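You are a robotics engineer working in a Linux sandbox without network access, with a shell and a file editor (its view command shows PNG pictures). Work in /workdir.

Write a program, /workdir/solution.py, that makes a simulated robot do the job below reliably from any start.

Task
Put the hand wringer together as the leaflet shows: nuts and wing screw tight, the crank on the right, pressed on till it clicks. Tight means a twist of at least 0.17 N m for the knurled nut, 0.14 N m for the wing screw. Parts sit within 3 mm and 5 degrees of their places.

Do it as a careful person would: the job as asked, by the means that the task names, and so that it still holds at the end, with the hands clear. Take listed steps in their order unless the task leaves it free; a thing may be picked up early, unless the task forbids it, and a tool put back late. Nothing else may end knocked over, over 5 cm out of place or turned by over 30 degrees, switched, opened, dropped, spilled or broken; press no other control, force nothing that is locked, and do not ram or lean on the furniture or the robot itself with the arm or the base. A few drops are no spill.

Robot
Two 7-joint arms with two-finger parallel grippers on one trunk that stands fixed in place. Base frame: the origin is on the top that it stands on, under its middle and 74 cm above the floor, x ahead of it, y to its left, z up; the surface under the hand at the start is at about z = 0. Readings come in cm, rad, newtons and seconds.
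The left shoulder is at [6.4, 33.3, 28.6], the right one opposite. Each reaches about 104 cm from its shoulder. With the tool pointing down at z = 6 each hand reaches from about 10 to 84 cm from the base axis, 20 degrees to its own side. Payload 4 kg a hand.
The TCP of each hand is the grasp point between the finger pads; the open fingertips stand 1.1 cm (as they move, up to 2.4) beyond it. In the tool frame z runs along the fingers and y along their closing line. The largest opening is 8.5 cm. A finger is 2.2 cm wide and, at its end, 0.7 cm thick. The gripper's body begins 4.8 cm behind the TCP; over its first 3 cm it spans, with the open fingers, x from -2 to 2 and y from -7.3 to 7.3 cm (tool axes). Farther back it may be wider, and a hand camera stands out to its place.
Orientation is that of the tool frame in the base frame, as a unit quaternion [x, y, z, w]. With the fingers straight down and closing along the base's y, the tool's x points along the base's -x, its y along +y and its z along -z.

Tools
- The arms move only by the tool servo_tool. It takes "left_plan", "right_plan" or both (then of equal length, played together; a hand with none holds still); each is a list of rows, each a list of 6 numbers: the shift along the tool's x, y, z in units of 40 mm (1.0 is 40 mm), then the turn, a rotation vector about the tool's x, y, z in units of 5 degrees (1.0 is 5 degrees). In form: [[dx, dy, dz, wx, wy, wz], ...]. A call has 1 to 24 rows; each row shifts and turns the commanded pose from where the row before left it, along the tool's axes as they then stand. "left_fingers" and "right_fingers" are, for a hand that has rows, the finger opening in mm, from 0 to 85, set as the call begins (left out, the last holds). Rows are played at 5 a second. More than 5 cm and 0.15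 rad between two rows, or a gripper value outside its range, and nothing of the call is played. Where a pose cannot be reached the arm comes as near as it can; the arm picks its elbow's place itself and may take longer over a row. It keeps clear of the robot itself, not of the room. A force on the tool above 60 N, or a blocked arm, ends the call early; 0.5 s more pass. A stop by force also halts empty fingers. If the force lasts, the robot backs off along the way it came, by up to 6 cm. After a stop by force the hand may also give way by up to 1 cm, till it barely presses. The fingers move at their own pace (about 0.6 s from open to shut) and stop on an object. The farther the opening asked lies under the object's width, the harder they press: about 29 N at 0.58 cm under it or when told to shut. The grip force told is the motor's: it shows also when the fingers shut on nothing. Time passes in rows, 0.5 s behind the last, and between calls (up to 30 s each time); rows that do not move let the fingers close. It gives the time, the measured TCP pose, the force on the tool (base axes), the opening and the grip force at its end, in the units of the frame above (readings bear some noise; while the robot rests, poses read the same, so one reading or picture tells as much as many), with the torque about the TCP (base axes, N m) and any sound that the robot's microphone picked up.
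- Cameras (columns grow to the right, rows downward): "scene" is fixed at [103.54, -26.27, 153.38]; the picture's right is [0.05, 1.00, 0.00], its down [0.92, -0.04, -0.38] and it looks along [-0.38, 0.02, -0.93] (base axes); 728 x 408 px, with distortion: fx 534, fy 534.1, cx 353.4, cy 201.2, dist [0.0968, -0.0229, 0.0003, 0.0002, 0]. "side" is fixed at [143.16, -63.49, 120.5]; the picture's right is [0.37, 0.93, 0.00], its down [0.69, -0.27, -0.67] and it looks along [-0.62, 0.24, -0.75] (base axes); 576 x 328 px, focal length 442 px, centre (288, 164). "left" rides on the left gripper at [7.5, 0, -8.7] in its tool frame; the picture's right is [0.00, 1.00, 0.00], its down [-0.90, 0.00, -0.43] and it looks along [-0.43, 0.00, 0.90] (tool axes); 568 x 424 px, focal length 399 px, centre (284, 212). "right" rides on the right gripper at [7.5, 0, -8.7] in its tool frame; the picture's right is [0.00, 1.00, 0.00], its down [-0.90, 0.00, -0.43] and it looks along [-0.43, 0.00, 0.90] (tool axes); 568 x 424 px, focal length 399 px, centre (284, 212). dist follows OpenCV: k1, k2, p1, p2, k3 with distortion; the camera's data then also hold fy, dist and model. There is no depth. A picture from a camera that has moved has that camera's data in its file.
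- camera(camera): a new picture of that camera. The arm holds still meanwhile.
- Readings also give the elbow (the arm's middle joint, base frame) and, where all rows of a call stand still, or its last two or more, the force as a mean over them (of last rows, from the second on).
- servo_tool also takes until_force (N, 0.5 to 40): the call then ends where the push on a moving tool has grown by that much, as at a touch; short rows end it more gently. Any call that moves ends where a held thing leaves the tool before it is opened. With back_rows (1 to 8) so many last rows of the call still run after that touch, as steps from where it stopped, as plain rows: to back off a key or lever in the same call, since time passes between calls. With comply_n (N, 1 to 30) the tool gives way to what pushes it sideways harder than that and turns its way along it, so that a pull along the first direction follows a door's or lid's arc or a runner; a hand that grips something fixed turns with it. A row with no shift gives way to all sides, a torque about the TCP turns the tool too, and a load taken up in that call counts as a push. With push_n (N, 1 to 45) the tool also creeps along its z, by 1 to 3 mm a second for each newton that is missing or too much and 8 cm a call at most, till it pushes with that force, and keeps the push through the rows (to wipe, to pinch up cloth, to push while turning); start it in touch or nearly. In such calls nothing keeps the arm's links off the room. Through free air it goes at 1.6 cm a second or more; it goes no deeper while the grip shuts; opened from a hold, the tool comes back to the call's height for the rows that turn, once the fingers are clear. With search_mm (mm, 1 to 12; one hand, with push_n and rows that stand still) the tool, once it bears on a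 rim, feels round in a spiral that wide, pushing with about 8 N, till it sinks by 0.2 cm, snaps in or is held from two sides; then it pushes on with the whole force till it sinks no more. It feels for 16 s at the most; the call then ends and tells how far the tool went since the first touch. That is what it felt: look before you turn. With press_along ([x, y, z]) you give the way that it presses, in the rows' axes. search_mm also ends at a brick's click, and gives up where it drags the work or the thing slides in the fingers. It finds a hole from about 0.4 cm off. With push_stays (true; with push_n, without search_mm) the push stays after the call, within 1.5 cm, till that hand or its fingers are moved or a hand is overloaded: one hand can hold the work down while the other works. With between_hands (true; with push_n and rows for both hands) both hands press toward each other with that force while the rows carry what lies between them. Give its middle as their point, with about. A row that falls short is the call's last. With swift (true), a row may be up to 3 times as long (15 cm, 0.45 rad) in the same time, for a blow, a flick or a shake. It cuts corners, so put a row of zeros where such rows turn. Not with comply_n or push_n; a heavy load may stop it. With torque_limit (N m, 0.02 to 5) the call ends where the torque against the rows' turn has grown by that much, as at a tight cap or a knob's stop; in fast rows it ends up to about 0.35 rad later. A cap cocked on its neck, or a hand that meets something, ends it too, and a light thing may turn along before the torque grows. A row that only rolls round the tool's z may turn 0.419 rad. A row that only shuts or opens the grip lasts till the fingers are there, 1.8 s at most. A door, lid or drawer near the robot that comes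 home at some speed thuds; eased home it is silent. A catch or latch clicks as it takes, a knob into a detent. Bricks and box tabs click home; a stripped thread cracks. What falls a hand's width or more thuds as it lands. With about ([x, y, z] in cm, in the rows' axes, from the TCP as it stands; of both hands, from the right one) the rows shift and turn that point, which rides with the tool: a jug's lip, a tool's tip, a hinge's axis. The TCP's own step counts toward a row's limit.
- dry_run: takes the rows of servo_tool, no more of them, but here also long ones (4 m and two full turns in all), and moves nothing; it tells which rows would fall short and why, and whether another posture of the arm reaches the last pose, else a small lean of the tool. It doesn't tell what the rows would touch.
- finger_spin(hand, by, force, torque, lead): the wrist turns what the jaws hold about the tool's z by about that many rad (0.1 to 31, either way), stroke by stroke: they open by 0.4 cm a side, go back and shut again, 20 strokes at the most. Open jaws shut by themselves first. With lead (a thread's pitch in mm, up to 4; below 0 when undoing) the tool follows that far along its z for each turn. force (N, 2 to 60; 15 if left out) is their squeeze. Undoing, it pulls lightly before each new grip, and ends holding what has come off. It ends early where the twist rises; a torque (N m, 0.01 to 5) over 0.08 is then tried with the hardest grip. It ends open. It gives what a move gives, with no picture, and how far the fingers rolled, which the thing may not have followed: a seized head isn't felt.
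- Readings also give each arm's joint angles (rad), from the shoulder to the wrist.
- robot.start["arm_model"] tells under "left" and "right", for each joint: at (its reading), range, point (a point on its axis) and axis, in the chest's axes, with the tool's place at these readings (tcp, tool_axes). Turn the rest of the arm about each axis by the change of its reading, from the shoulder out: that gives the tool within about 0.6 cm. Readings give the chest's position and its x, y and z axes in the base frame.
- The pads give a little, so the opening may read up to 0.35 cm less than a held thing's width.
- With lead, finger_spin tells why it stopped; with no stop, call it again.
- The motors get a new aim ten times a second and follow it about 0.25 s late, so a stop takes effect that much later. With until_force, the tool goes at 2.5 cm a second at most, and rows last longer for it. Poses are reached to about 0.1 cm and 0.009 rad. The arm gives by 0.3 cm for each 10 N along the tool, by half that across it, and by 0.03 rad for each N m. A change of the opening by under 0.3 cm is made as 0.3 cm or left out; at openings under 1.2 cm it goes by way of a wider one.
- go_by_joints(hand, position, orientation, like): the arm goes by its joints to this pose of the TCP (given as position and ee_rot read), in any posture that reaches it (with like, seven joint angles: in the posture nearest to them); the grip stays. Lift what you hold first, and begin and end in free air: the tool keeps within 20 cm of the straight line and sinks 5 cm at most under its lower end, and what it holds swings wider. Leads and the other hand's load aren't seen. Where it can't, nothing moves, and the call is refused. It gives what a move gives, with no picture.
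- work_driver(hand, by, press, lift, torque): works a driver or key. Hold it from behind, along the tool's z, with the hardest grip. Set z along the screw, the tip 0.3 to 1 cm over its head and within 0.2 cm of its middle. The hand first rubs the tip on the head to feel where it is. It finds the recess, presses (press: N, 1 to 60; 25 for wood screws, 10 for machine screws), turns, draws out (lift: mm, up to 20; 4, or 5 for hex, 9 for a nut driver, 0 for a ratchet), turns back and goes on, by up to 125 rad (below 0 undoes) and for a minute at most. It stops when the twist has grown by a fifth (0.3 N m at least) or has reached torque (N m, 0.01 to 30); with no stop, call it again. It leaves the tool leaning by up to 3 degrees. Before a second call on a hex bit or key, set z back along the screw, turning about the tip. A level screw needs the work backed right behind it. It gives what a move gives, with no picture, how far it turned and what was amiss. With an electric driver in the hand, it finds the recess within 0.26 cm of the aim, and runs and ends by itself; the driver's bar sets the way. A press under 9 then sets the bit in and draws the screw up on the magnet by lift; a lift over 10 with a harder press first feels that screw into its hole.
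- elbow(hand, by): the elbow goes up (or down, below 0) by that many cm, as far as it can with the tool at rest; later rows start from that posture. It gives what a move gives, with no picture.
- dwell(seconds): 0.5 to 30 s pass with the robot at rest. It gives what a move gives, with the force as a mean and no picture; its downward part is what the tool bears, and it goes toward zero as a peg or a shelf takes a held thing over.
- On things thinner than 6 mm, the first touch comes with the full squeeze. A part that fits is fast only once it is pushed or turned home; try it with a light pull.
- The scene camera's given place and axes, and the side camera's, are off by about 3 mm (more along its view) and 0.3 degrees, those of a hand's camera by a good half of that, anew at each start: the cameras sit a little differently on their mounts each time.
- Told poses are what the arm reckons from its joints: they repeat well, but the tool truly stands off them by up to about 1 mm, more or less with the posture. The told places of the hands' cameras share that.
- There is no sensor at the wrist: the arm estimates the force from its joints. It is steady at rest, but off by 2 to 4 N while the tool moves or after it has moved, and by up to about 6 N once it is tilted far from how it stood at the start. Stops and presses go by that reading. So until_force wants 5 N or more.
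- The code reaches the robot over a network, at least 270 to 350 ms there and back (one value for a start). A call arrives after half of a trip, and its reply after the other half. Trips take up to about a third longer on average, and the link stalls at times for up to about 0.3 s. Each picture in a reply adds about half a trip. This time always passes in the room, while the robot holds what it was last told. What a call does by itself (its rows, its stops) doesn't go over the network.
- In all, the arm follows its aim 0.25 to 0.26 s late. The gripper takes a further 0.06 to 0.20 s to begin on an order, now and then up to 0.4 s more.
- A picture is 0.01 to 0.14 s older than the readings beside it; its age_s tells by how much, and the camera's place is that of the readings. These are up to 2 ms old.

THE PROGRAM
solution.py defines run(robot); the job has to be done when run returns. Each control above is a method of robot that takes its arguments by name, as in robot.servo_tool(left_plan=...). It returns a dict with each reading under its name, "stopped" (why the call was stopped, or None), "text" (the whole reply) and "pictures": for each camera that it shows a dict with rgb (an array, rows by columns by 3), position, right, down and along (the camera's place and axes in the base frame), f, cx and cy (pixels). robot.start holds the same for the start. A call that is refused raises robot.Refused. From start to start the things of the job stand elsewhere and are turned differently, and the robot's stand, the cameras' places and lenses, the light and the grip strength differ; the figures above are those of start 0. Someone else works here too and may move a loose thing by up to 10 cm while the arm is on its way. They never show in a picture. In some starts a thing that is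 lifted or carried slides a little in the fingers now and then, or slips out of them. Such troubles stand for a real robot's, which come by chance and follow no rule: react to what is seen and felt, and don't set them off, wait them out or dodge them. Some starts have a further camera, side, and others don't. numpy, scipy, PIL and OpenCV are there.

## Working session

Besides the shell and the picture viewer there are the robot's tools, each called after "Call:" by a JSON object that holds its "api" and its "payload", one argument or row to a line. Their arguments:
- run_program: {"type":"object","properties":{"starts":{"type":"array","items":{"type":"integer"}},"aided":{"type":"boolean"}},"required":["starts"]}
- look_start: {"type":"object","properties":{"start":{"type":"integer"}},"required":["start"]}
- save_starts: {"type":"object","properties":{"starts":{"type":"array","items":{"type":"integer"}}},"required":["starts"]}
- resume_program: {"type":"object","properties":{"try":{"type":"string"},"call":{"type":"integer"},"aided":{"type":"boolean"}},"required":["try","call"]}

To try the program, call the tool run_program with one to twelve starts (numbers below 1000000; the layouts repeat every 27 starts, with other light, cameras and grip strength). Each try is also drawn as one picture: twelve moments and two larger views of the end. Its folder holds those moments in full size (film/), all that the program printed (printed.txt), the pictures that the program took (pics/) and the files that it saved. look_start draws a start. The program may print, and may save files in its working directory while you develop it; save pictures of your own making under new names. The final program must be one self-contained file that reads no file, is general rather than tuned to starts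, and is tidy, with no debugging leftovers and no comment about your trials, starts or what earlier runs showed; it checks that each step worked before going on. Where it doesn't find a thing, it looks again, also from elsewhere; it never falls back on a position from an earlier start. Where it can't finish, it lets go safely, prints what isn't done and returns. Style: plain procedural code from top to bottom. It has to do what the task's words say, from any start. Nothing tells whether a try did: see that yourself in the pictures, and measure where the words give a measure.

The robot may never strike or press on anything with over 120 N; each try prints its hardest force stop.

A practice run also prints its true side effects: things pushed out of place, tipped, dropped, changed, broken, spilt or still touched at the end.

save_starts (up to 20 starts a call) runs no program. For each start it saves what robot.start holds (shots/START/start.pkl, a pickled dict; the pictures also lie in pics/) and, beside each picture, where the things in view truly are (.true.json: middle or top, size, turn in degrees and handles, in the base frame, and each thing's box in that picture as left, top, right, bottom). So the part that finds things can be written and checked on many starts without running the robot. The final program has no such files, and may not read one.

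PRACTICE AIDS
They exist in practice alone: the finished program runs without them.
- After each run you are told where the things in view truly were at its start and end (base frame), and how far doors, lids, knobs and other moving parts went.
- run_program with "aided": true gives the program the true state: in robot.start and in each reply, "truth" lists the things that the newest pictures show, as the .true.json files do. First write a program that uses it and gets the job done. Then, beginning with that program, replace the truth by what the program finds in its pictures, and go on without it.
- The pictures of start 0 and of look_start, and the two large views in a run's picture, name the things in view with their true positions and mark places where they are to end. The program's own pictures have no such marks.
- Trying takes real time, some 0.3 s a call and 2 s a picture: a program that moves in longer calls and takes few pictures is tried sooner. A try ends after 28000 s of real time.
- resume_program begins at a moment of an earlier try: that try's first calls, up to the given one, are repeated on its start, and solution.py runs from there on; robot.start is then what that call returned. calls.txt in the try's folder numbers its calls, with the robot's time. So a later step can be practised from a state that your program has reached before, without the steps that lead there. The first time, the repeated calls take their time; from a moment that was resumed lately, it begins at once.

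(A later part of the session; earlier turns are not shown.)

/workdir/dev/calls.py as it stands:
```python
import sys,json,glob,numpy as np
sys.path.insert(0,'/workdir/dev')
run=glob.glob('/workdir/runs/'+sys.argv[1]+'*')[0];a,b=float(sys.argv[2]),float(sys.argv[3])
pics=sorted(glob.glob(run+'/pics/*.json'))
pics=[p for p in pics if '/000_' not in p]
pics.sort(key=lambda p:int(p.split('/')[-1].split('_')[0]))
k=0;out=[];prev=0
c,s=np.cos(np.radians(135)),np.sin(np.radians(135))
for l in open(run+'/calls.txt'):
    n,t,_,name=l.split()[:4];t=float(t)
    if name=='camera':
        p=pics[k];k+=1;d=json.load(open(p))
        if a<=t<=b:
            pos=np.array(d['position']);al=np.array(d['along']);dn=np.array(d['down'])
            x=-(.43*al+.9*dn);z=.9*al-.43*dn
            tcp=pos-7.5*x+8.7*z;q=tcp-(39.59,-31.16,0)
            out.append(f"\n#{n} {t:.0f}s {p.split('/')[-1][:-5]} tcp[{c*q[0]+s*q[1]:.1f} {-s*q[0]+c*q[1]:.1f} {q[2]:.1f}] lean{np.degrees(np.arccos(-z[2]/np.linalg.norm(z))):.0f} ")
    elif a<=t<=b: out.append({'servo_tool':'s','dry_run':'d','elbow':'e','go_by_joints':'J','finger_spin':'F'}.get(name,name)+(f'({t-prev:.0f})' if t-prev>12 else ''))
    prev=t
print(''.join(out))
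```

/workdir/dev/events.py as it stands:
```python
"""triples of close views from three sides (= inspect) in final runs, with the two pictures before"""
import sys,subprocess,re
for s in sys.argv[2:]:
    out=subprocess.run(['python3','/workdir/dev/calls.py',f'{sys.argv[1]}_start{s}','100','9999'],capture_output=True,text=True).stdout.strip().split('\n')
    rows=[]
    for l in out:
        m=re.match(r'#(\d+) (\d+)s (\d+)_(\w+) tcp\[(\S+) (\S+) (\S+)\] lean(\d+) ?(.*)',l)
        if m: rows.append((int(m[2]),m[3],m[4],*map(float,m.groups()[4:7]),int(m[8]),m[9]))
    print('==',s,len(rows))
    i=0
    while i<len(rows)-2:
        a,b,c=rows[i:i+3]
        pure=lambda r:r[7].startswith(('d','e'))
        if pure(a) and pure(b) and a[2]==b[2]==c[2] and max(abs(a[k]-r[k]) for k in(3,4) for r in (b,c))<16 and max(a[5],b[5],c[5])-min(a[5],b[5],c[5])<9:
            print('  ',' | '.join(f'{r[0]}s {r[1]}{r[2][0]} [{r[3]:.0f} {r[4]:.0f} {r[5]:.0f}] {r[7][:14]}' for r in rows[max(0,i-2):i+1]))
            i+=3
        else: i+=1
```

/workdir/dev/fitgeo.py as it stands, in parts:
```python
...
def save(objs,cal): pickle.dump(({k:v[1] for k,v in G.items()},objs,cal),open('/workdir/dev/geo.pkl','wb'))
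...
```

Call:
{"api": "run_program", "payload": {
  "starts": [103,104,105,106,107,108,109,110,111,112,113,114]
}}

```text
start 103: the program ran to its end; ended at 2455 s after 916 calls; force stops 0; side effects: none; picture: runs/041_start103/film.png
truly, at the start (base frame, cm): drip pan middle [27.6, 10.8, 0.8], turned 130.0 degrees; bearing block middle [19.2, -32.3, 2.8], turned 124.0 degrees; bearing block middle [13.6, -18.5, 2.8], turned 160.0 degrees; long roller middle [67.3, -40.2, 2.2], turned -135.0 degrees; short roller middle [42.6, -15.4, 2.2], turned -135.0 degrees; pressure block middle [22.5, -22.7, 1.5], turned 141.0 degrees; pressure block middle [19.1, -14.3, 1.5], turned 153.0 degrees; coil spring middle [15.4, -23.6, 1.1], turned 137.0 degrees; coil spring middle [13.3, -4.3, 1.1], turned 143.0 degrees; pressure bar middle [57.1, -15.0, 0.8], turned 134.0 degrees; thrust pad middle [29.5, -12.2, 0.5], turned 127.0 degrees; top bar middle [78.9, -38.6, 1.0], turned 132.0 degrees; feed board middle [64.2, -47.7, 0.6], turned 145.0 degrees; feed board middle [58.1, -59.8, 0.6], turned 107.0 degrees; knurled nut middle [12.9, -10.5, 0.8], turned 155.0 degrees; knurled nut middle [12.7, 5.5, 0.8], turned 122.0 degrees
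truly, at the end (base frame, cm): drip pan middle [39.5, -31.0, 6.3], turned 136.0 degrees; bearing block middle [30.4, -21.9, 10.7], turned 135.0 degrees; bearing block middle [48.8, -40.3, 10.7], turned 135.0 degrees; long roller middle [39.0, -30.4, 9.7], turned -135.0 degrees; short roller middle [39.6, -31.2, 13.3], turned -135.0 degrees; pressure block middle [30.4, -21.9, 15.2], turned -45.0 degrees; pressure block middle [48.8, -40.2, 15.2], turned 135.0 degrees; coil spring middle [48.8, -40.2, 16.6], turned 128.0 degrees; coil spring middle [30.3, -21.8, 16.6], turned 94.0 degrees; pressure bar middle [39.6, -31.1, 18.5], turned 135.0 degrees; thrust pad middle [39.7, -31.1, 19.2], turned 82.0 degrees; top bar middle [39.6, -31.1, 21.5], turned 135.0 degrees; feed board middle [44.0, -26.7, 10.8], turned 135.0 degrees; feed board middle [35.2, -35.5, 10.8], turned 135.0 degrees; knurled nut middle [50.4, -38.7, 22.5], turned 80.0 degrees; knurled nut middle [28.8, -23.5, 22.5], turned 61.0 degrees
The wringer is put together.

start 104: the program ran to its end; ended at 2050 s after 797 calls; force stops 0; side effects: none; picture: runs/041_start104/film.png
truly, at the start (base frame, cm): drip pan middle [29.5, 9.7, 0.8], turned 141.0 degrees; bearing block middle [21.9, -28.1, 2.8], turned 140.0 degrees; bearing block middle [16.8, -17.4, 2.8], turned 143.0 degrees; long roller middle [67.3, -40.2, 2.2], turned -135.0 degrees; short roller middle [42.6, -15.4, 2.2], turned -135.0 degrees; pressure block middle [24.8, -15.7, 1.5], turned 123.0 degrees; pressure block middle [21.4, -11.5, 1.5], turned 155.0 degrees; coil spring middle [14.2, -22.5, 1.1], turned 142.0 degrees; coil spring middle [16.0, -4.2, 1.1], turned 114.0 degrees; pressure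 bar middle [52.1, -14.3, 0.8], turned 125.0 degrees; thrust pad middle [31.4, -13.7, 0.5], turned 131.0 degrees; top bar middle [77.6, -37.8, 1.0], turned 127.0 degrees; feed board middle [63.9, -49.8, 0.6], turned 132.0 degrees; feed board middle [60.4, -57.6, 0.6], turned 135.0 degrees; knurled nut middle [12.6, -28.1, 0.8], turned 164.0 degrees; knurled nut middle [15.0, 6.1, 0.8], turned 120.0 degrees
truly, at the end (base frame, cm): drip pan middle [39.6, -31.1, 6.3], turned 135.0 degrees; bearing block middle [30.4, -21.9, 10.7], turned 135.0 degrees; bearing block middle [48.8, -40.3, 10.7], turned 135.0 degrees; long roller middle [38.9, -30.4, 9.7], turned -135.0 degrees; short roller middle [39.6, -31.1, 13.3], turned -135.0 degrees; pressure block middle [30.4, -21.9, 15.2], turned 135.0 degrees; pressure block middle [48.8, -40.3, 15.2], turned 135.0 degrees; coil spring middle [30.5, -21.7, 16.6], turned 65.0 degrees; pressure bar middle [39.6, -31.1, 18.5], turned 135.0 degrees; thrust pad middle [39.6, -31.1, 19.2], turned 25.0 degrees; top bar middle [39.7, -31.1, 21.5], turned 135.0 degrees; feed board middle [44.0, -26.7, 10.8], turned 135.0 degrees; feed board middle [35.2, -35.4, 10.8], turned 135.0 degrees; knurled nut middle [50.4, -38.7, 22.5], turned -136.0 degrees; knurled nut middle [28.8, -23.5, 22.5], turned 57.0 degrees; wing screw middle [39.7, -31.1, 22.4], turned 172.0 degrees
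The wringer is put together.

start 105: the program ran to its end; ended at 2211 s after 821 calls; force stops 0; side effects: none; picture: runs/041_start105/film.png
truly, at the start (base frame, cm): drip pan middle [29.9, 9.5, 0.8], turned 145.0 degrees; bearing block middle [14.9, -31.6, 2.8], turned 97.0 degrees; bearing block middle [20.7, -23.6, 2.8], turned 162.0 degrees; long roller middle [67.3, -40.2, 2.2], turned -135.0 degrees; short roller middle [42.6, -15.4, 2.2], turned -135.0 degrees; pressure block middle [22.8, -17.0, 1.5], turned 152.0 degrees; pressure block middle [11.2, -19.5, 1.5], turned 120.0 degrees; coil spring middle [15.8, -2.9, 1.1], turned 114.0 degrees; pressure bar middle [51.8, -14.3, 0.8], turned 133.0 degrees; thrust pad middle [27.5, -11.9, 0.5], turned 127.0 degrees; top bar middle [79.1, -40.2, 1.0], turned 130.0 degrees; feed board middle [67.3, -50.3, 0.6], turned 141.0 degrees; feed board middle [54.8, -61.7, 0.6], turned 138.0 degrees; knurled nut middle [5.1, -21.4, 0.8], turned 134.0 degrees; knurled nut middle [14.6, 7.7, 0.8], turned 151.0 degrees; wing screw middle [5.7, -7.1, 2.9], turned 135.0 degrees
truly, at the end (base frame, cm): drip pan middle [39.6, -31.0, 6.3], turned 136.0 degrees; bearing block middle [30.4, -21.9, 10.7], turned 135.0 degrees; bearing block middle [48.8, -40.3, 10.7], turned -45.0 degrees; long roller middle [38.9, -30.4, 9.7], turned -135.0 degrees; short roller middle [39.6, -31.1, 13.3], turned -135.0 degrees; pressure block middle [48.8, -40.2, 15.2], turned 135.0 degrees; pressure block middle [30.4, -21.9, 15.2], turned 135.0 degrees; pressure bar middle [39.6, -31.0, 18.5], turned 135.0 degrees; thrust pad middle [39.6, -31.0, 19.2], turned 101.0 degrees; top bar middle [39.6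, -31.2, 21.5], turned 135.0 degrees; feed board middle [43.9, -26.7, 10.8], turned 135.0 degrees; feed board middle [35.2, -35.4, 10.8], turned 135.0 degrees; knurled nut middle [50.4, -38.7, 22.5], turned 96.0 degrees; knurled nut middle [28.8, -23.5, 22.5], turned 68.0 degrees; wing screw middle [39.6, -31.2, 22.4], turned 166.0 degrees; crank handle middle [26.4, -17.8, 6.3], turned -135.0 degrees
The wringer is put together.

start 106: the program ran to its end; ended at 2122 s after 804 calls; force stops 0; side effects: none; picture: runs/041_start106/film.png
truly, at the start (base frame, cm): drip pan middle [28.3, 9.4, 0.8], turned 136.0 degrees; bearing block middle [24.7, -31.4, 2.8], turned 167.0 degrees; bearing block middle [14.2, -19.4, 2.8], turned 132.0 degrees; long roller middle [67.3, -40.2, 2.2], turned -135.0 degrees; short roller middle [42.6, -15.4, 2.2], turned -135.0 degrees; pressure block middle [24.0, -14.9, 1.5], turned 151.0 degrees; pressure block middle [16.8, -25.3, 1.5], turned 137.0 degrees; coil spring middle [15.2, -12.5, 1.1], turned 133.0 degrees; coil spring middle [20.0, 6.6, 1.1], turned 129.0 degrees; pressure bar middle [53.9, -13.8, 0.8], turned 139.0 degrees; thrust pad middle [30.6, -13.7, 0.5], turned 148.0 degrees; top bar middle [77.2, -37.2, 1.0], turned 132.0 degrees; feed board middle [63.1, -46.3, 0.6], turned 130.0 degrees; feed board middle [54.4, -60.8, 0.6], turned 134.0 degrees; knurled nut middle [3.0, -22.7, 0.8], turned 97.0 degrees; knurled nut middle [13.0, 4.3, 0.8], turned 120.0 degrees
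truly, at the end (base frame, cm): drip pan middle [39.7, -31.1, 6.3], turned 134.0 degrees; bearing block middle [30.4, -21.9, 10.7], turned 135.0 degrees; bearing block middle [48.8, -40.2, 10.7], turned 135.0 degrees; long roller middle [39.0, -30.4, 9.7], turned -135.0 degrees; short roller middle [39.5, -31.1, 13.2], turned -135.0 degrees; pressure block middle [30.4, -21.9, 15.2], turned 135.0 degrees; pressure block middle [48.8, -40.3, 15.2], turned 135.0 degrees; coil spring middle [30.4, -21.8, 16.6], turned -77.0 degrees; coil spring middle [48.9, -40.2, 16.6], turned 115.0 degrees; pressure bar middle [39.6, -31.0, 18.5], turned 135.0 degrees; thrust pad middle [39.6, -31.0, 19.2], turned 67.0 degrees; top bar middle [39.6, -31.0, 21.5], turned 135.0 degrees; feed board middle [44.0, -26.7, 10.8], turned 135.0 degrees; feed board middle [35.2, -35.4, 10.8], turned 135.0 degrees; knurled nut middle [50.4, -38.7, 22.5], turned 171.0 degrees; knurled nut middle [28.8, -23.5, 22.5], turned 62.0 degrees
The wringer is put together.

start 107: the program ran to its end; ended at 2200 s after 831 calls; force stops 0; side effects: none; picture: runs/041_start107/film.png
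truly, at the start (base frame, cm): drip pan middle [28.0, 9.9, 0.8], turned 132.0 degrees; bearing block middle [20.1, -34.8, 2.8], turned 107.0 degrees; bearing block middle [15.5, -31.1, 2.8], turned 134.0 degrees; long roller middle [67.3, -40.2, 2.2], turned -135.0 degrees; short roller middle [42.6, -15.4, 2.2], turned -135.0 degrees; pressure block middle [15.9, -22.6, 1.5], turned 129.0 degrees; pressure block middle [20.0, -10.2, 1.5], turned 135.0 degrees; coil spring middle [12.7, -6.5, 1.1], turned 155.0 degrees; coil spring middle [8.1, 0.1, 1.1], turned 155.0 degrees; pressure bar middle [57.1, -16.8, 0.8], turned 139.0 degrees; thrust pad middle [24.0, -21.9, 0.5], turned 124.0 degrees; top bar middle [79.7, -38.0, 1.0], turned 133.0 degrees; feed board middle [61.5, -46.4, 0.6], turned 145.0 degrees; feed board middle [61.3, -60.4, 0.6], turned 139.0 degrees; knurled nut middle [2.3, -20.2, 0.8], turned 134.0 degrees; knurled nut middle [18.4, 8.7, 0.8], turned 156.0 degrees
truly, at the end (base frame, cm): drip pan middle [39.6, -31.1, 6.3], turned 135.0 degrees; bearing block middle [48.8, -40.2, 10.7], turned 135.0 degrees; bearing block middle [30.4, -21.9, 10.7], turned 135.0 degrees; long roller middle [39.0, -30.4, 9.7], turned -135.0 degrees; short roller middle [39.6, -31.1, 13.3], turned -135.0 degrees; pressure block middle [48.7, -40.3, 15.2], turned 135.0 degrees; pressure block middle [30.4, -21.9, 15.2], turned 135.0 degrees; pressure bar middle [39.6, -31.1, 18.5], turned 135.0 degrees; thrust pad middle [39.6, -31.0, 19.2], turned 78.0 degrees; top bar middle [39.6, -31.1, 21.5], turned 135.0 degrees; feed board middle [43.9, -26.7, 10.8], turned 135.0 degrees; feed board middle [35.3, -35.5, 10.8], turned 135.0 degrees; knurled nut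 middle [50.4, -38.7, 22.5], turned 47.0 degrees; knurled nut middle [28.8, -23.5, 22.5], turned 99.0 degrees; wing screw middle [39.6, -31.1, 22.4], turned 165.0 degrees; crank handle middle [26.4, -17.8, 6.3], turned -135.0 degrees
The wringer is put together.

start 108: the program ran to its end; ended at 2035 s after 774 calls; force stops 0; side effects: none; picture: runs/041_start108/film.png
truly, at the start (base frame, cm): drip pan middle [29.6, 10.6, 0.8], turned 131.0 degrees; bearing block middle [22.1, -22.2, 2.8], turned 104.0 degrees; bearing block middle [17.7, -26.6, 2.8], turned 131.0 degrees; long roller middle [67.3, -40.2, 2.2], turned -135.0 degrees; short roller middle [42.6, -15.4, 2.2], turned -135.0 degrees; pressure block middle [25.1, -14.1, 1.5], turned 134.0 degrees; pressure block middle [11.4, -14.4, 1.5], turned 150.0 degrees; coil spring middle [18.4, -18.9, 1.1], turned 100.0 degrees; coil spring middle [6.5, -17.4, 1.1], turned 159.0 degrees; pressure bar middle [56.9, -15.7, 0.8], turned 131.0 degrees; thrust pad middle [31.7, -14.6, 0.5], turned 167.0 degrees; top bar middle [79.4, -40.2, 1.0], turned 140.0 degrees; feed board middle [67.6, -50.0, 0.6], turned 138.0 degrees; feed board middle [61.5, -60.3, 0.6], turned 144.0 degrees; knurled nut middle [14.1, -23.1, 0.8], turned 156.0 degrees; knurled nut middle [19.1, 5.8, 0.8], turned 148.0 degrees
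truly, at the end (base frame, cm): drip pan middle [39.6, -31.1, 6.3], turned 135.0 degrees; bearing block middle [48.7, -40.3, 10.7], turned 135.0 degrees; bearing block middle [30.4, -21.9, 10.7], turned 135.0 degrees; long roller middle [38.9, -30.5, 9.7], turned -135.0 degrees; short roller middle [39.5, -31.0, 13.3], turned -135.0 degrees; pressure block middle [48.7, -40.3, 15.2], turned 135.0 degrees; pressure block middle [30.3, -21.9, 15.2], turned 135.0 degrees; coil spring middle [48.8, -40.3, 16.6], turned 83.0 degrees; coil spring middle [30.3, -21.9, 16.6], turned 116.0 degrees; pressure bar middle [39.6, -31.1, 18.5], turned 135.0 degrees; thrust pad middle [39.6, -31.1, 19.2], turned 45.0 degrees; top bar middle [39.6, -31.2, 21.5], turned 135.0 degrees; feed board middle [43.9, -26.7, 10.8], turned 135.0 degrees; feed board middle [35.3, -35.5, 10.8], turned 135.0 degrees; knurled nut middle [50.4, -38.7, 22.5], turned 109.0 degrees; knurled nut middle [28.8, -23.5, 22.5], turned 100.0 degrees
The wringer is put together.

start 109: the program ran to its end; ended at 2170 s after 801 calls; force stops 0; side effects: none; picture: runs/041_start109/film.png
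truly, at the start (base frame, cm): drip pan middle [31.7, 6.0, 0.8], turned 134.0 degrees; bearing block middle [21.5, -35.5, 2.8], turned 162.0 degrees; bearing block middle [15.3, -23.5, 2.8], turned 133.0 degrees; long roller middle [67.3, -40.2, 2.2], turned -135.0 degrees; short roller middle [42.6, -15.4, 2.2], turned -135.0 degrees; pressure block middle [22.1, -18.4, 1.5], turned 108.0 degrees; pressure block middle [13.3, -11.6, 1.5], turned 121.0 degrees; coil spring middle [18.3, 1.7, 1.1], turned 131.0 degrees; coil spring middle [7.0, -18.2, 1.1], turned 154.0 degrees; pressure bar middle [51.7, -12.5, 0.8], turned 135.0 degrees; thrust pad middle [29.1, -10.5, 0.5], turned 120.0 degrees; top bar middle [76.4, -36.2, 1.0], turned 138.0 degrees; feed board middle [63.9, -51.3, 0.6], turned 134.0 degrees; feed board middle [54.5, -53.3, 0.6], turned 135.0 degrees; knurled nut middle [4.2, -20.9, 0.8], turned 138.0 degrees; knurled nut middle [20.1, 6.3, 0.8], turned 164.0 degrees
truly, at the end (base frame, cm): drip pan middle [39.6, -31.0, 6.3], turned 135.0 degrees; bearing block middle [30.4, -21.9, 10.7], turned 135.0 degrees; bearing block middle [48.8, -40.3, 10.7], turned 135.0 degrees; long roller middle [39.0, -30.4, 9.7], turned -135.0 degrees; short roller middle [39.6, -31.1, 13.3], turned -135.0 degrees; pressure block middle [30.4, -21.9, 15.3], turned 135.0 degrees; pressure block middle [48.7, -40.3, 15.3], turned 135.0 degrees; pressure bar middle [39.6, -31.1, 18.5], turned 135.0 degrees; thrust pad middle [39.6, -31.0, 19.2], turned 107.0 degrees; top bar middle [39.6, -31.1, 21.5], turned 135.0 degrees; feed board middle [35.3, -35.5, 10.8], turned 135.0 degrees; feed board middle [43.9, -26.7, 10.8], turned 135.0 degrees; knurled nut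 middle [50.4, -38.7, 22.5], turned 47.0 degrees; knurled nut middle [28.8, -23.5, 22.5], turned 117.0 degrees; wing screw middle [39.6, -31.1, 22.4], turned 166.0 degrees; crank handle middle [26.4, -17.8, 6.3], turned -135.0 degrees
The wringer is put together.

start 110: the program ran to its end; ended at 2087 s after 816 calls; force stops 0; side effects: none; picture: runs/041_start110/film.png
truly, at the start (base frame, cm): drip pan middle [30.6, 6.8, 0.8], turned 136.0 degrees; bearing block middle [19.5, -36.6, 2.8], turned 109.0 degrees; bearing block middle [16.1, -19.8, 2.8], turned 135.0 degrees; long roller middle [67.3, -40.2, 2.2], turned -135.0 degrees; short roller middle [42.6, -15.4, 2.2], turned -135.0 degrees; pressure block middle [27.0, -16.7, 1.5], turned 132.0 degrees; pressure block middle [19.8, -15.4, 1.5], turned 144.0 degrees; coil spring middle [11.3, -8.4, 1.1], turned 103.0 degrees; coil spring middle [15.5, -5.0, 1.1], turned 172.0 degrees; pressure bar middle [55.1, -11.1, 0.8], turned 135.0 degrees; thrust pad middle [27.9, -9.4, 0.5], turned 114.0 degrees; top bar middle [78.8, -38.6, 1.0], turned 134.0 degrees; feed board middle [68.9, -52.3, 0.6], turned 137.0 degrees; feed board middle [54.2, -54.3, 0.6], turned 147.0 degrees; knurled nut middle [7.5, -13.6, 0.8], turned 159.0 degrees; knurled nut middle [18.2, 5.7, 0.8], turned 157.0 degrees
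truly, at the end (base frame, cm): drip pan middle [39.6, -31.1, 6.3], turned 135.0 degrees; bearing block middle [48.8, -40.2, 10.7], turned 135.0 degrees; bearing block middle [30.4, -21.9, 10.7], turned 135.0 degrees; long roller middle [39.0, -30.4, 9.7], turned -135.0 degrees; short roller middle [39.6, -31.2, 13.3], turned -135.0 degrees; pressure block middle [30.4, -21.9, 15.2], turned 135.0 degrees; pressure block middle [48.8, -40.2, 15.3], turned 135.0 degrees; coil spring middle [49.0, -40.3, 16.6], turned 154.0 degrees; pressure bar middle [39.6, -31.0, 18.5], turned 135.0 degrees; thrust pad middle [39.6, -31.0, 19.2], turned 83.0 degrees; top bar middle [39.5, -31.1, 21.5], turned 135.0 degrees; feed board middle [35.2, -35.5, 10.8], turned 135.0 degrees; feed board middle [44.0, -26.7, 10.8], turned 135.0 degrees; knurled nut middle [50.4, -38.7, 22.5], turned 79.0 degrees; knurled nut middle [28.8, -23.5, 22.5], turned 98.0 degrees; wing screw middle [39.5, -31.1, 22.4], turned -96.0 degrees
The wringer is put together.

start 111: the program ran to its end; ended at 2091 s after 767 calls; force stops 0; side effects: none; picture: runs/041_start111/film.png
truly, at the start (base frame, cm): drip pan middle [31.1, 11.4, 0.8], turned 137.0 degrees; bearing block middle [23.6, -33.9, 2.8], turned 153.0 degrees; bearing block middle [13.9, -24.3, 2.8], turned 137.0 degrees; long roller middle [67.3, -40.2, 2.2], turned -135.0 degrees; short roller middle [42.6, -15.4, 2.2], turned -135.0 degrees; pressure block middle [25.8, -19.2, 1.5], turned 104.0 degrees; pressure block middle [19.3, -29.6, 1.5], turned 116.0 degrees; coil spring middle [20.0, -9.8, 1.1], turned 139.0 degrees; coil spring middle [15.0, 4.6, 1.1], turned 163.0 degrees; pressure bar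 middle [51.9, -11.8, 0.8], turned 124.0 degrees; thrust pad middle [19.8, -17.9, 0.5], turned 127.0 degrees; top bar middle [76.7, -35.6, 1.0], turned 137.0 degrees; feed board middle [66.6, -51.1, 0.6], turned 137.0 degrees; feed board middle [60.6, -59.0, 0.6], turned 140.0 degrees; knurled nut middle [7.8, -15.9, 0.8], turned 115.0 degrees; knurled nut middle [23.3, 8.9, 0.8], turned 165.0 degrees
truly, at the end (base frame, cm): drip pan middle [39.5, -31.2, 6.3], turned 135.0 degrees; bearing block middle [30.4, -21.9, 10.7], turned 135.0 degrees; bearing block middle [48.8, -40.3, 10.7], turned 135.0 degrees; long roller middle [39.0, -30.4, 9.7], turned -135.0 degrees; short roller middle [39.6, -31.2, 13.3], turned -135.0 degrees; pressure block middle [48.8, -40.2, 15.2], turned -45.0 degrees; pressure block middle [30.4, -21.9, 15.2], turned 135.0 degrees; pressure bar middle [39.6, -31.1, 18.5], turned 135.0 degrees; thrust pad middle [39.7, -31.1, 19.2], turned 96.0 degrees; top bar middle [39.5, -31.1, 21.5], turned 135.0 degrees; feed board middle [43.9, -26.7, 10.8], turned 135.0 degrees; feed board middle [35.2, -35.5, 10.8], turned 135.0 degrees; knurled nut middle [50.4, -38.7, 22.5], turned 37.0 degrees; knurled nut middle [28.8, -23.5, 22.5], turned 102.0 degrees; wing screw middle [39.5, -31.1, 22.4], turned 166.0 degrees; crank handle middle [26.4, -17.8, 6.3], turned -135.0 degrees
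The wringer is put together.

start 112: the program ran to its end; ended at 2058 s after 778 calls; force stops 0; side effects: none; picture: runs/041_start112/film.png
truly, at the start (base frame, cm): drip pan middle [36.5, 5.5, 0.8], turned 138.0 degrees; bearing block middle [20.7, -24.8, 2.8], turned 124.0 degrees; bearing block middle [13.1, -27.1, 2.8], turned 122.0 degrees; long roller middle [67.3, -40.2, 2.2], turned -135.0 degrees; short roller middle [42.6, -15.4, 2.2], turned -135.0 degrees; pressure block middle [23.9, -17.7, 1.5], turned 116.0 degrees; pressure block middle [15.7, -12.3, 1.5], turned 129.0 degrees; coil spring middle [19.0, -20.3, 1.1], turned 166.0 degrees; coil spring middle [12.0, -16.6, 1.1], turned 149.0 degrees; pressure bar middle [55.6, -17.8, 0.8], turned 141.0 degrees; thrust pad middle [31.9, -11.6, 0.5], turned 115.0 degrees; top bar middle [78.8, -40.1, 1.0], turned 133.0 degrees; feed board middle [65.2, -47.7, 0.6], turned 134.0 degrees; feed board middle [44.3, -57.6, 0.6], turned 139.0 degrees; knurled nut middle [5.2, -24.4, 0.8], turned 150.0 degrees; knurled nut middle [20.2, 6.2, 0.8], turned 105.0 degrees
truly, at the end (base frame, cm): drip pan middle [39.6, -31.2, 6.3], turned 136.0 degrees; bearing block middle [48.8, -40.3, 10.7], turned -45.0 degrees; bearing block middle [30.4, -21.9, 10.7], turned 135.0 degrees; long roller middle [38.9, -30.4, 9.7], turned -135.0 degrees; short roller middle [39.5, -31.1, 13.3], turned -135.0 degrees; pressure block middle [30.4, -21.9, 15.2], turned 135.0 degrees; pressure block middle [48.8, -40.3, 15.2], turned 135.0 degrees; coil spring middle [48.8, -40.4, 16.6], turned 152.0 degrees; coil spring middle [30.5, -21.8, 16.6], turned 105.0 degrees; pressure bar middle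 [39.6, -31.0, 18.5], turned 135.0 degrees; thrust pad middle [39.6, -31.0, 19.2], turned 131.0 degrees; top bar middle [39.6, -31.2, 21.5], turned 135.0 degrees; feed board middle [44.0, -26.7, 10.8], turned 135.0 degrees; feed board middle [35.2, -35.5, 10.8], turned 135.0 degrees; knurled nut middle [50.4, -38.7, 22.5], turned -142.0 degrees; knurled nut middle [28.8, -23.5, 22.5], turned 45.0 degrees
The wringer is put together.

start 113: the program ran to its end; ended at 2094 s after 776 calls; force stops 0; side effects: none; picture: runs/041_start113/film.png
truly, at the start (base frame, cm): drip pan middle [33.8, 7.2, 0.8], turned 135.0 degrees; bearing block middle [23.9, -31.9, 2.8], turned 166.0 degrees; bearing block middle [18.1, -29.5, 2.8], turned 119.0 degrees; long roller middle [67.3, -40.2, 2.2], turned -135.0 degrees; short roller middle [42.6, -15.4, 2.2], turned -135.0 degrees; pressure block middle [18.5, -18.9, 1.5], turned 159.0 degrees; pressure block middle [22.3, -13.8, 1.5], turned 148.0 degrees; coil spring middle [8.9, -11.3, 1.1], turned 135.0 degrees; coil spring middle [18.6, 3.7, 1.1], turned 148.0 degrees; pressure bar middle [56.6, -16.2, 0.8], turned 135.0 degrees; thrust pad middle [27.7, -9.6, 0.5], turned 146.0 degrees; top bar middle [78.7, -38.1, 1.0], turned 140.0 degrees; feed board middle [68.7, -53.8, 0.6], turned 140.0 degrees; feed board middle [58.8, -61.4, 0.6], turned 123.0 degrees; knurled nut middle [12.6, -24.1, 0.8], turned 103.0 degrees; knurled nut middle [11.1, 3.2, 0.8], turned 129.0 degrees
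truly, at the end (base frame, cm): drip pan middle [39.5, -31.2, 6.3], turned 135.0 degrees; bearing block middle [48.8, -40.3, 10.7], turned 135.0 degrees; bearing block middle [30.4, -21.9, 10.7], turned 135.0 degrees; long roller middle [39.0, -30.4, 9.7], turned -135.0 degrees; short roller middle [39.6, -31.1, 13.3], turned -135.0 degrees; pressure block middle [48.8, -40.3, 15.2], turned 135.0 degrees; pressure block middle [30.4, -21.9, 15.2], turned 135.0 degrees; coil spring middle [30.3, -21.8, 16.6], turned 88.0 degrees; coil spring middle [48.6, -40.2, 16.6], turned 129.0 degrees; pressure bar middle [39.6, -31.1, 18.5], turned 135.0 degrees; thrust pad middle [39.6, -31.0, 19.2], turned 117.0 degrees; top bar middle [39.6, -31.1, 21.5], turned 135.0 degrees; feed board middle [44.0, -26.7, 10.8], turned 135.0 degrees; feed board middle [35.2, -35.5, 10.8], turned 135.0 degrees; knurled nut middle [50.4, -38.7, 22.5], turned 97.0 degrees; knurled nut middle [28.8, -23.5, 22.5], turned 59.0 degrees
The wringer is put together.

start 114: the program ran to its end; ended at 2016 s after 763 calls; force stops 0; side effects: none; picture: runs/041_start114/film.png
truly, at the start (base frame, cm): drip pan middle [29.2, 7.7, 0.8], turned 135.0 degrees; bearing block middle [18.3, -36.9, 2.8], turned 115.0 degrees; bearing block middle [16.6, -21.9, 2.8], turned 151.0 degrees; long roller middle [67.3, -40.2, 2.2], turned -135.0 degrees; short roller middle [42.6, -15.4, 2.2], turned -135.0 degrees; pressure block middle [24.3, -20.2, 1.5], turned 146.0 degrees; pressure block middle [19.0, -12.8, 1.5], turned 139.0 degrees; coil spring middle [13.8, -11.6, 1.1], turned 132.0 degrees; coil spring middle [11.6, -8.7, 1.1], turned 165.0 degrees; pressure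 bar middle [53.1, -12.9, 0.8], turned 133.0 degrees; thrust pad middle [28.1, -16.8, 0.5], turned 129.0 degrees; top bar middle [74.3, -37.0, 1.0], turned 135.0 degrees; feed board middle [66.7, -52.2, 0.6], turned 126.0 degrees; feed board middle [59.0, -58.5, 0.6], turned 136.0 degrees; knurled nut middle [5.2, -23.2, 0.8], turned 168.0 degrees; knurled nut middle [19.5, 1.0, 0.8], turned 148.0 degrees
truly, at the end (base frame, cm): drip pan middle [39.6, -31.1, 6.3], turned 135.0 degrees; bearing block middle [30.4, -21.9, 10.7], turned 135.0 degrees; bearing block middle [48.7, -40.3, 10.7], turned 135.0 degrees; long roller middle [38.9, -30.4, 9.7], turned -135.0 degrees; short roller middle [39.5, -31.1, 13.3], turned -135.0 degrees; pressure block middle [30.4, -21.9, 15.2], turned -45.0 degrees; pressure block middle [48.8, -40.3, 15.2], turned 135.0 degrees; coil spring middle [48.8, -40.1, 16.6], turned 66.0 degrees; coil spring middle [30.5, -21.8, 16.6], turned 94.0 degrees; pressure bar middle [39.6, -31.1, 18.5], turned 135.0 degrees; thrust pad middle [39.7, -31.0, 19.2], turned 22.0 degrees; top bar middle [39.6, -31.2, 21.5], turned 135.0 degrees; feed board middle [43.9, -26.7, 10.8], turned 135.0 degrees; feed board middle [35.2, -35.5, 10.8], turned 135.0 degrees; knurled nut middle [50.4, -38.7, 22.5], turned -124.0 degrees; knurled nut middle [28.8, -23.5, 22.5], turned 97.0 degrees
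The wringer is put together.
```

```bash
cd /workdir; for s in 110 111; do echo == $s; python3 dev/calls.py 041_start$s 1000 2000 | grep -n -B9 -A3 'F(6.)F(6.)F\|F(7.)F(..)F\|F(6.)F(7.)F' | tail -15; grep finger_spin runs/041_start$s/calls.txt | tr '\n' ';'; echo; done; python3 dev/events.py 041 103 104 105 106 107 108 109 110 111 112 113 114 | grep -v 'F('
```

```text
== 110
15-#569 1256s 625_right tcp[13.1 2.3 30.4] lean0 
16-#570 1256s 626_left tcp[12.9 -13.4 33.4] lean58 dsds
17:#575 1263s 631_right tcp[13.0 2.2 30.7] lean0 ssF(62)F(72)F(77)s
18-#582 1480s 641_right tcp[12.9 2.1 29.2] lean0 edddedddsedddsedddJsdss
19-#606 1514s 665_left tcp[40.1 6.9 12.3] lean24 ssssdssssdsss
20-#620 1543s 679_left tcp[0.2 -0.8 29.4] lean24 
21-#621 1544s 680_right tcp[-0.7 14.1 40.2] lean45 ss
22-#624 1547s 683_left tcp[0.4 -0.8 29.2] lean24 
23-#625 1548s 684_right tcp[-0.7 14.1 40.2] lean45 sssss
24-#631 1560s 691_left tcp[0.6 -0.9 31.5] lean24 
25-#632 1560s 692_right tcp[-0.7 14.1 40.2] lean45 dssdsss
26:#640 1574s 700_right tcp[0.0 0.0 32.0] lean1 ssF(71)F(65)F(72)F(13)s
27-#648 1802s 710_right tcp[0.0 0.0 30.4] lean1 ds
28-#651 1807s 713_right tcp[-26.6 6.2 8.4] lean0 sssssds
29-#659 1820s 721_right tcp[-25.8 2.3 27.0] lean0 ds
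536 1091.4 s finger_spin;537 1151.0 s finger_spin;538 1204.2 s finger_spin;578 1329.7 s finger_spin;579 1401.2 s finger_spin;580 1478.1 s finger_spin;643 1648.9 s finger_spin;644 1714.3 s finger_spin;645 1786.7 s finger_spin;646 1799.5 s finger_spin;
== 111
8-#526 1234s 581_right tcp[13.1 2.3 30.1] lean0 
9-#527 1234s 582_left tcp[13.0 -13.5 33.3] lean58 dsds
10:#532 1241s 587_right tcp[13.1 2.3 30.7] lean0 ssF(62)F(60)F(67)F(33)s
11-#540 1469s 597_right tcp[13.1 2.3 29.2] lean1 ds
12-#543 1475s 600_right tcp[41.0 6.9 12.5] lean0 ssssdssesessesssdss
13-#563 1522s 621_right tcp[0.2 -0.0 29.7] lean0 
14-#564 1523s 622_left tcp[14.2 0.6 40.4] lean45 ss
15-#567 1526s 625_right tcp[0.1 0.0 29.5] lean0 
16-#568 1527s 626_left tcp[14.2 0.6 40.4] lean45 ssss
17-#573 1536s 631_right tcp[0.1 0.0 31.5] lean0 
18-#574 1536s 632_left tcp[14.2 0.6 40.4] lean45 dssds
19:#580 1548s 638_right tcp[0.1 -0.0 32.0] lean0 ssF(71)F(67)F(64)ssds
20-#590 1761s 650_right tcp[-3.0 -0.2 35.8] lean0 ds
21-#593 1766s 653_right tcp[1.1 -0.1 36.3] lean0 ds
22-#596 1772s 656_right tcp[-0.8 1.0 36.3] lean0 dss
493 1067.7 s finger_spin;494 1127.3 s finger_spin;495 1180.1 s finger_spin;535 1307.6 s finger_spin;536 1367.2 s finger_spin;537 1434.0 s finger_spin;538 1466.7 s finger_spin;583 1623.5 s finger_spin;584 1690.2 s finger_spin;585 1754.1 s finger_spin;608 1802.5 s finger_spin;609 1814.6 s finger_spin;
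== 103 171
   108s 055r [39 -23 26] edse
   443s 182l [24 10 16] dsdsse | 460s 190r [38 -21 8] sssssds | 472s 198r [36 -21 27] ds
== 104 160
   1815s 723r [-33 4 8] ssssds | 1825s 730r [-34 4 8] dse | 1832s 734r [-34 5 27] eds
== 105 162
   108s 057l [26 5 13] edsss
   116s 064l [23 -2 13] dssssese | 130s 075l [24 4 14] d(18)s | 151s 079l [27 11 14] dssssssssss
   756s 402r [44 1 9] sssssdsssds | 780s 415l [42 1 27] dsdsss | 792s 422r [45 -4 12] dsese
== 106 156
   630s 335l [30 4 10] ssssdsedss | 646s 346l [24 2 27] ds | 650s 349l [28 4 12] dssssese
== 107 167
   112s 056r [37 -20 8] ds | 116s 059r [35 -20 27] ds
   1883s 723l [18 -21 27] edssds | 1901s 730r [-36 5 8] ssssdsds | 1916s 739r [-34 8 27] ds
== 108 151
== 109 161
   556s 293r [38 -8 10] ssssdssds | 576s 304r [-7 -20 27] ds | 580s 307r [2 -17 12] dse
   601s 319r [0 -19 8] sssssdsse | 621s 330r [-0 -15 27] eds | 626s 334r [-5 -19 12] dse
== 110 158
   695s 403r [4 9 30] dsdss | 705s 410r [3 -25 8] ssssdsds | 719s 419r [-2 -11 27] ds
   751s 435l [9 -13 9] ssssds | 762s 442l [11 -21 6] sssssdsdss | 782s 453r [2 -24 30] ds
   1802s 710r [0 0 30] ds | 1807s 713r [-27 6 8] sssssds | 1820s 721r [-26 2 27] ds
== 111 157
== 112 147
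== 113 155
   467s 252r [24 6 9] ssssdsds | 485s 261r [-10 -15 27] ds | 489s 264r [-10 -12 14] dse
   512s 277r [-10 -14 9] sssssdse | 528s 287r [-8 -13 27] ds | 532s 290r [-6 -17 14] dse
== 114 145
```

```bash
cd /workdir; python3 - <<'E'
from PIL import Image, ImageDraw
import glob,os
starts=list(range(103,115))
m=Image.new('RGB',(4*480,3*400))
for i,s in enumerate(starts):
    im=Image.open(sorted(glob.glob(f'runs/041_start{s}/film/*'))[-1]).convert('RGB').crop((180,30,460,263)).resize((480,400),Image.LANCZOS)
    ImageDraw.Draw(im).text((5,5),str(s),fill=(255,0,255))
    m.paste(im,((i%4)*480,(i//4)*400))
m.save('v/a.png')
m=Image.new('RGB',(4*490,3*366))
for i,s in enumerate(starts):
    fs=sorted(glob.glob(f'runs/041_start{s}/pics/*.png'),key=lambda p:int(os.path.basename(p).split('_')[0]))
    im=Image.open(fs[-1]).convert('RGB').resize((490,366),Image.LANCZOS)
    ImageDraw.Draw(im).text((5,5),f'{s} {os.path.basename(fs[-1])}',fill=(255,0,255))
    m.paste(im,((i%4)*490,(i//4)*366))
m.save('v/b.png')
E
```

```text
(no output)
```

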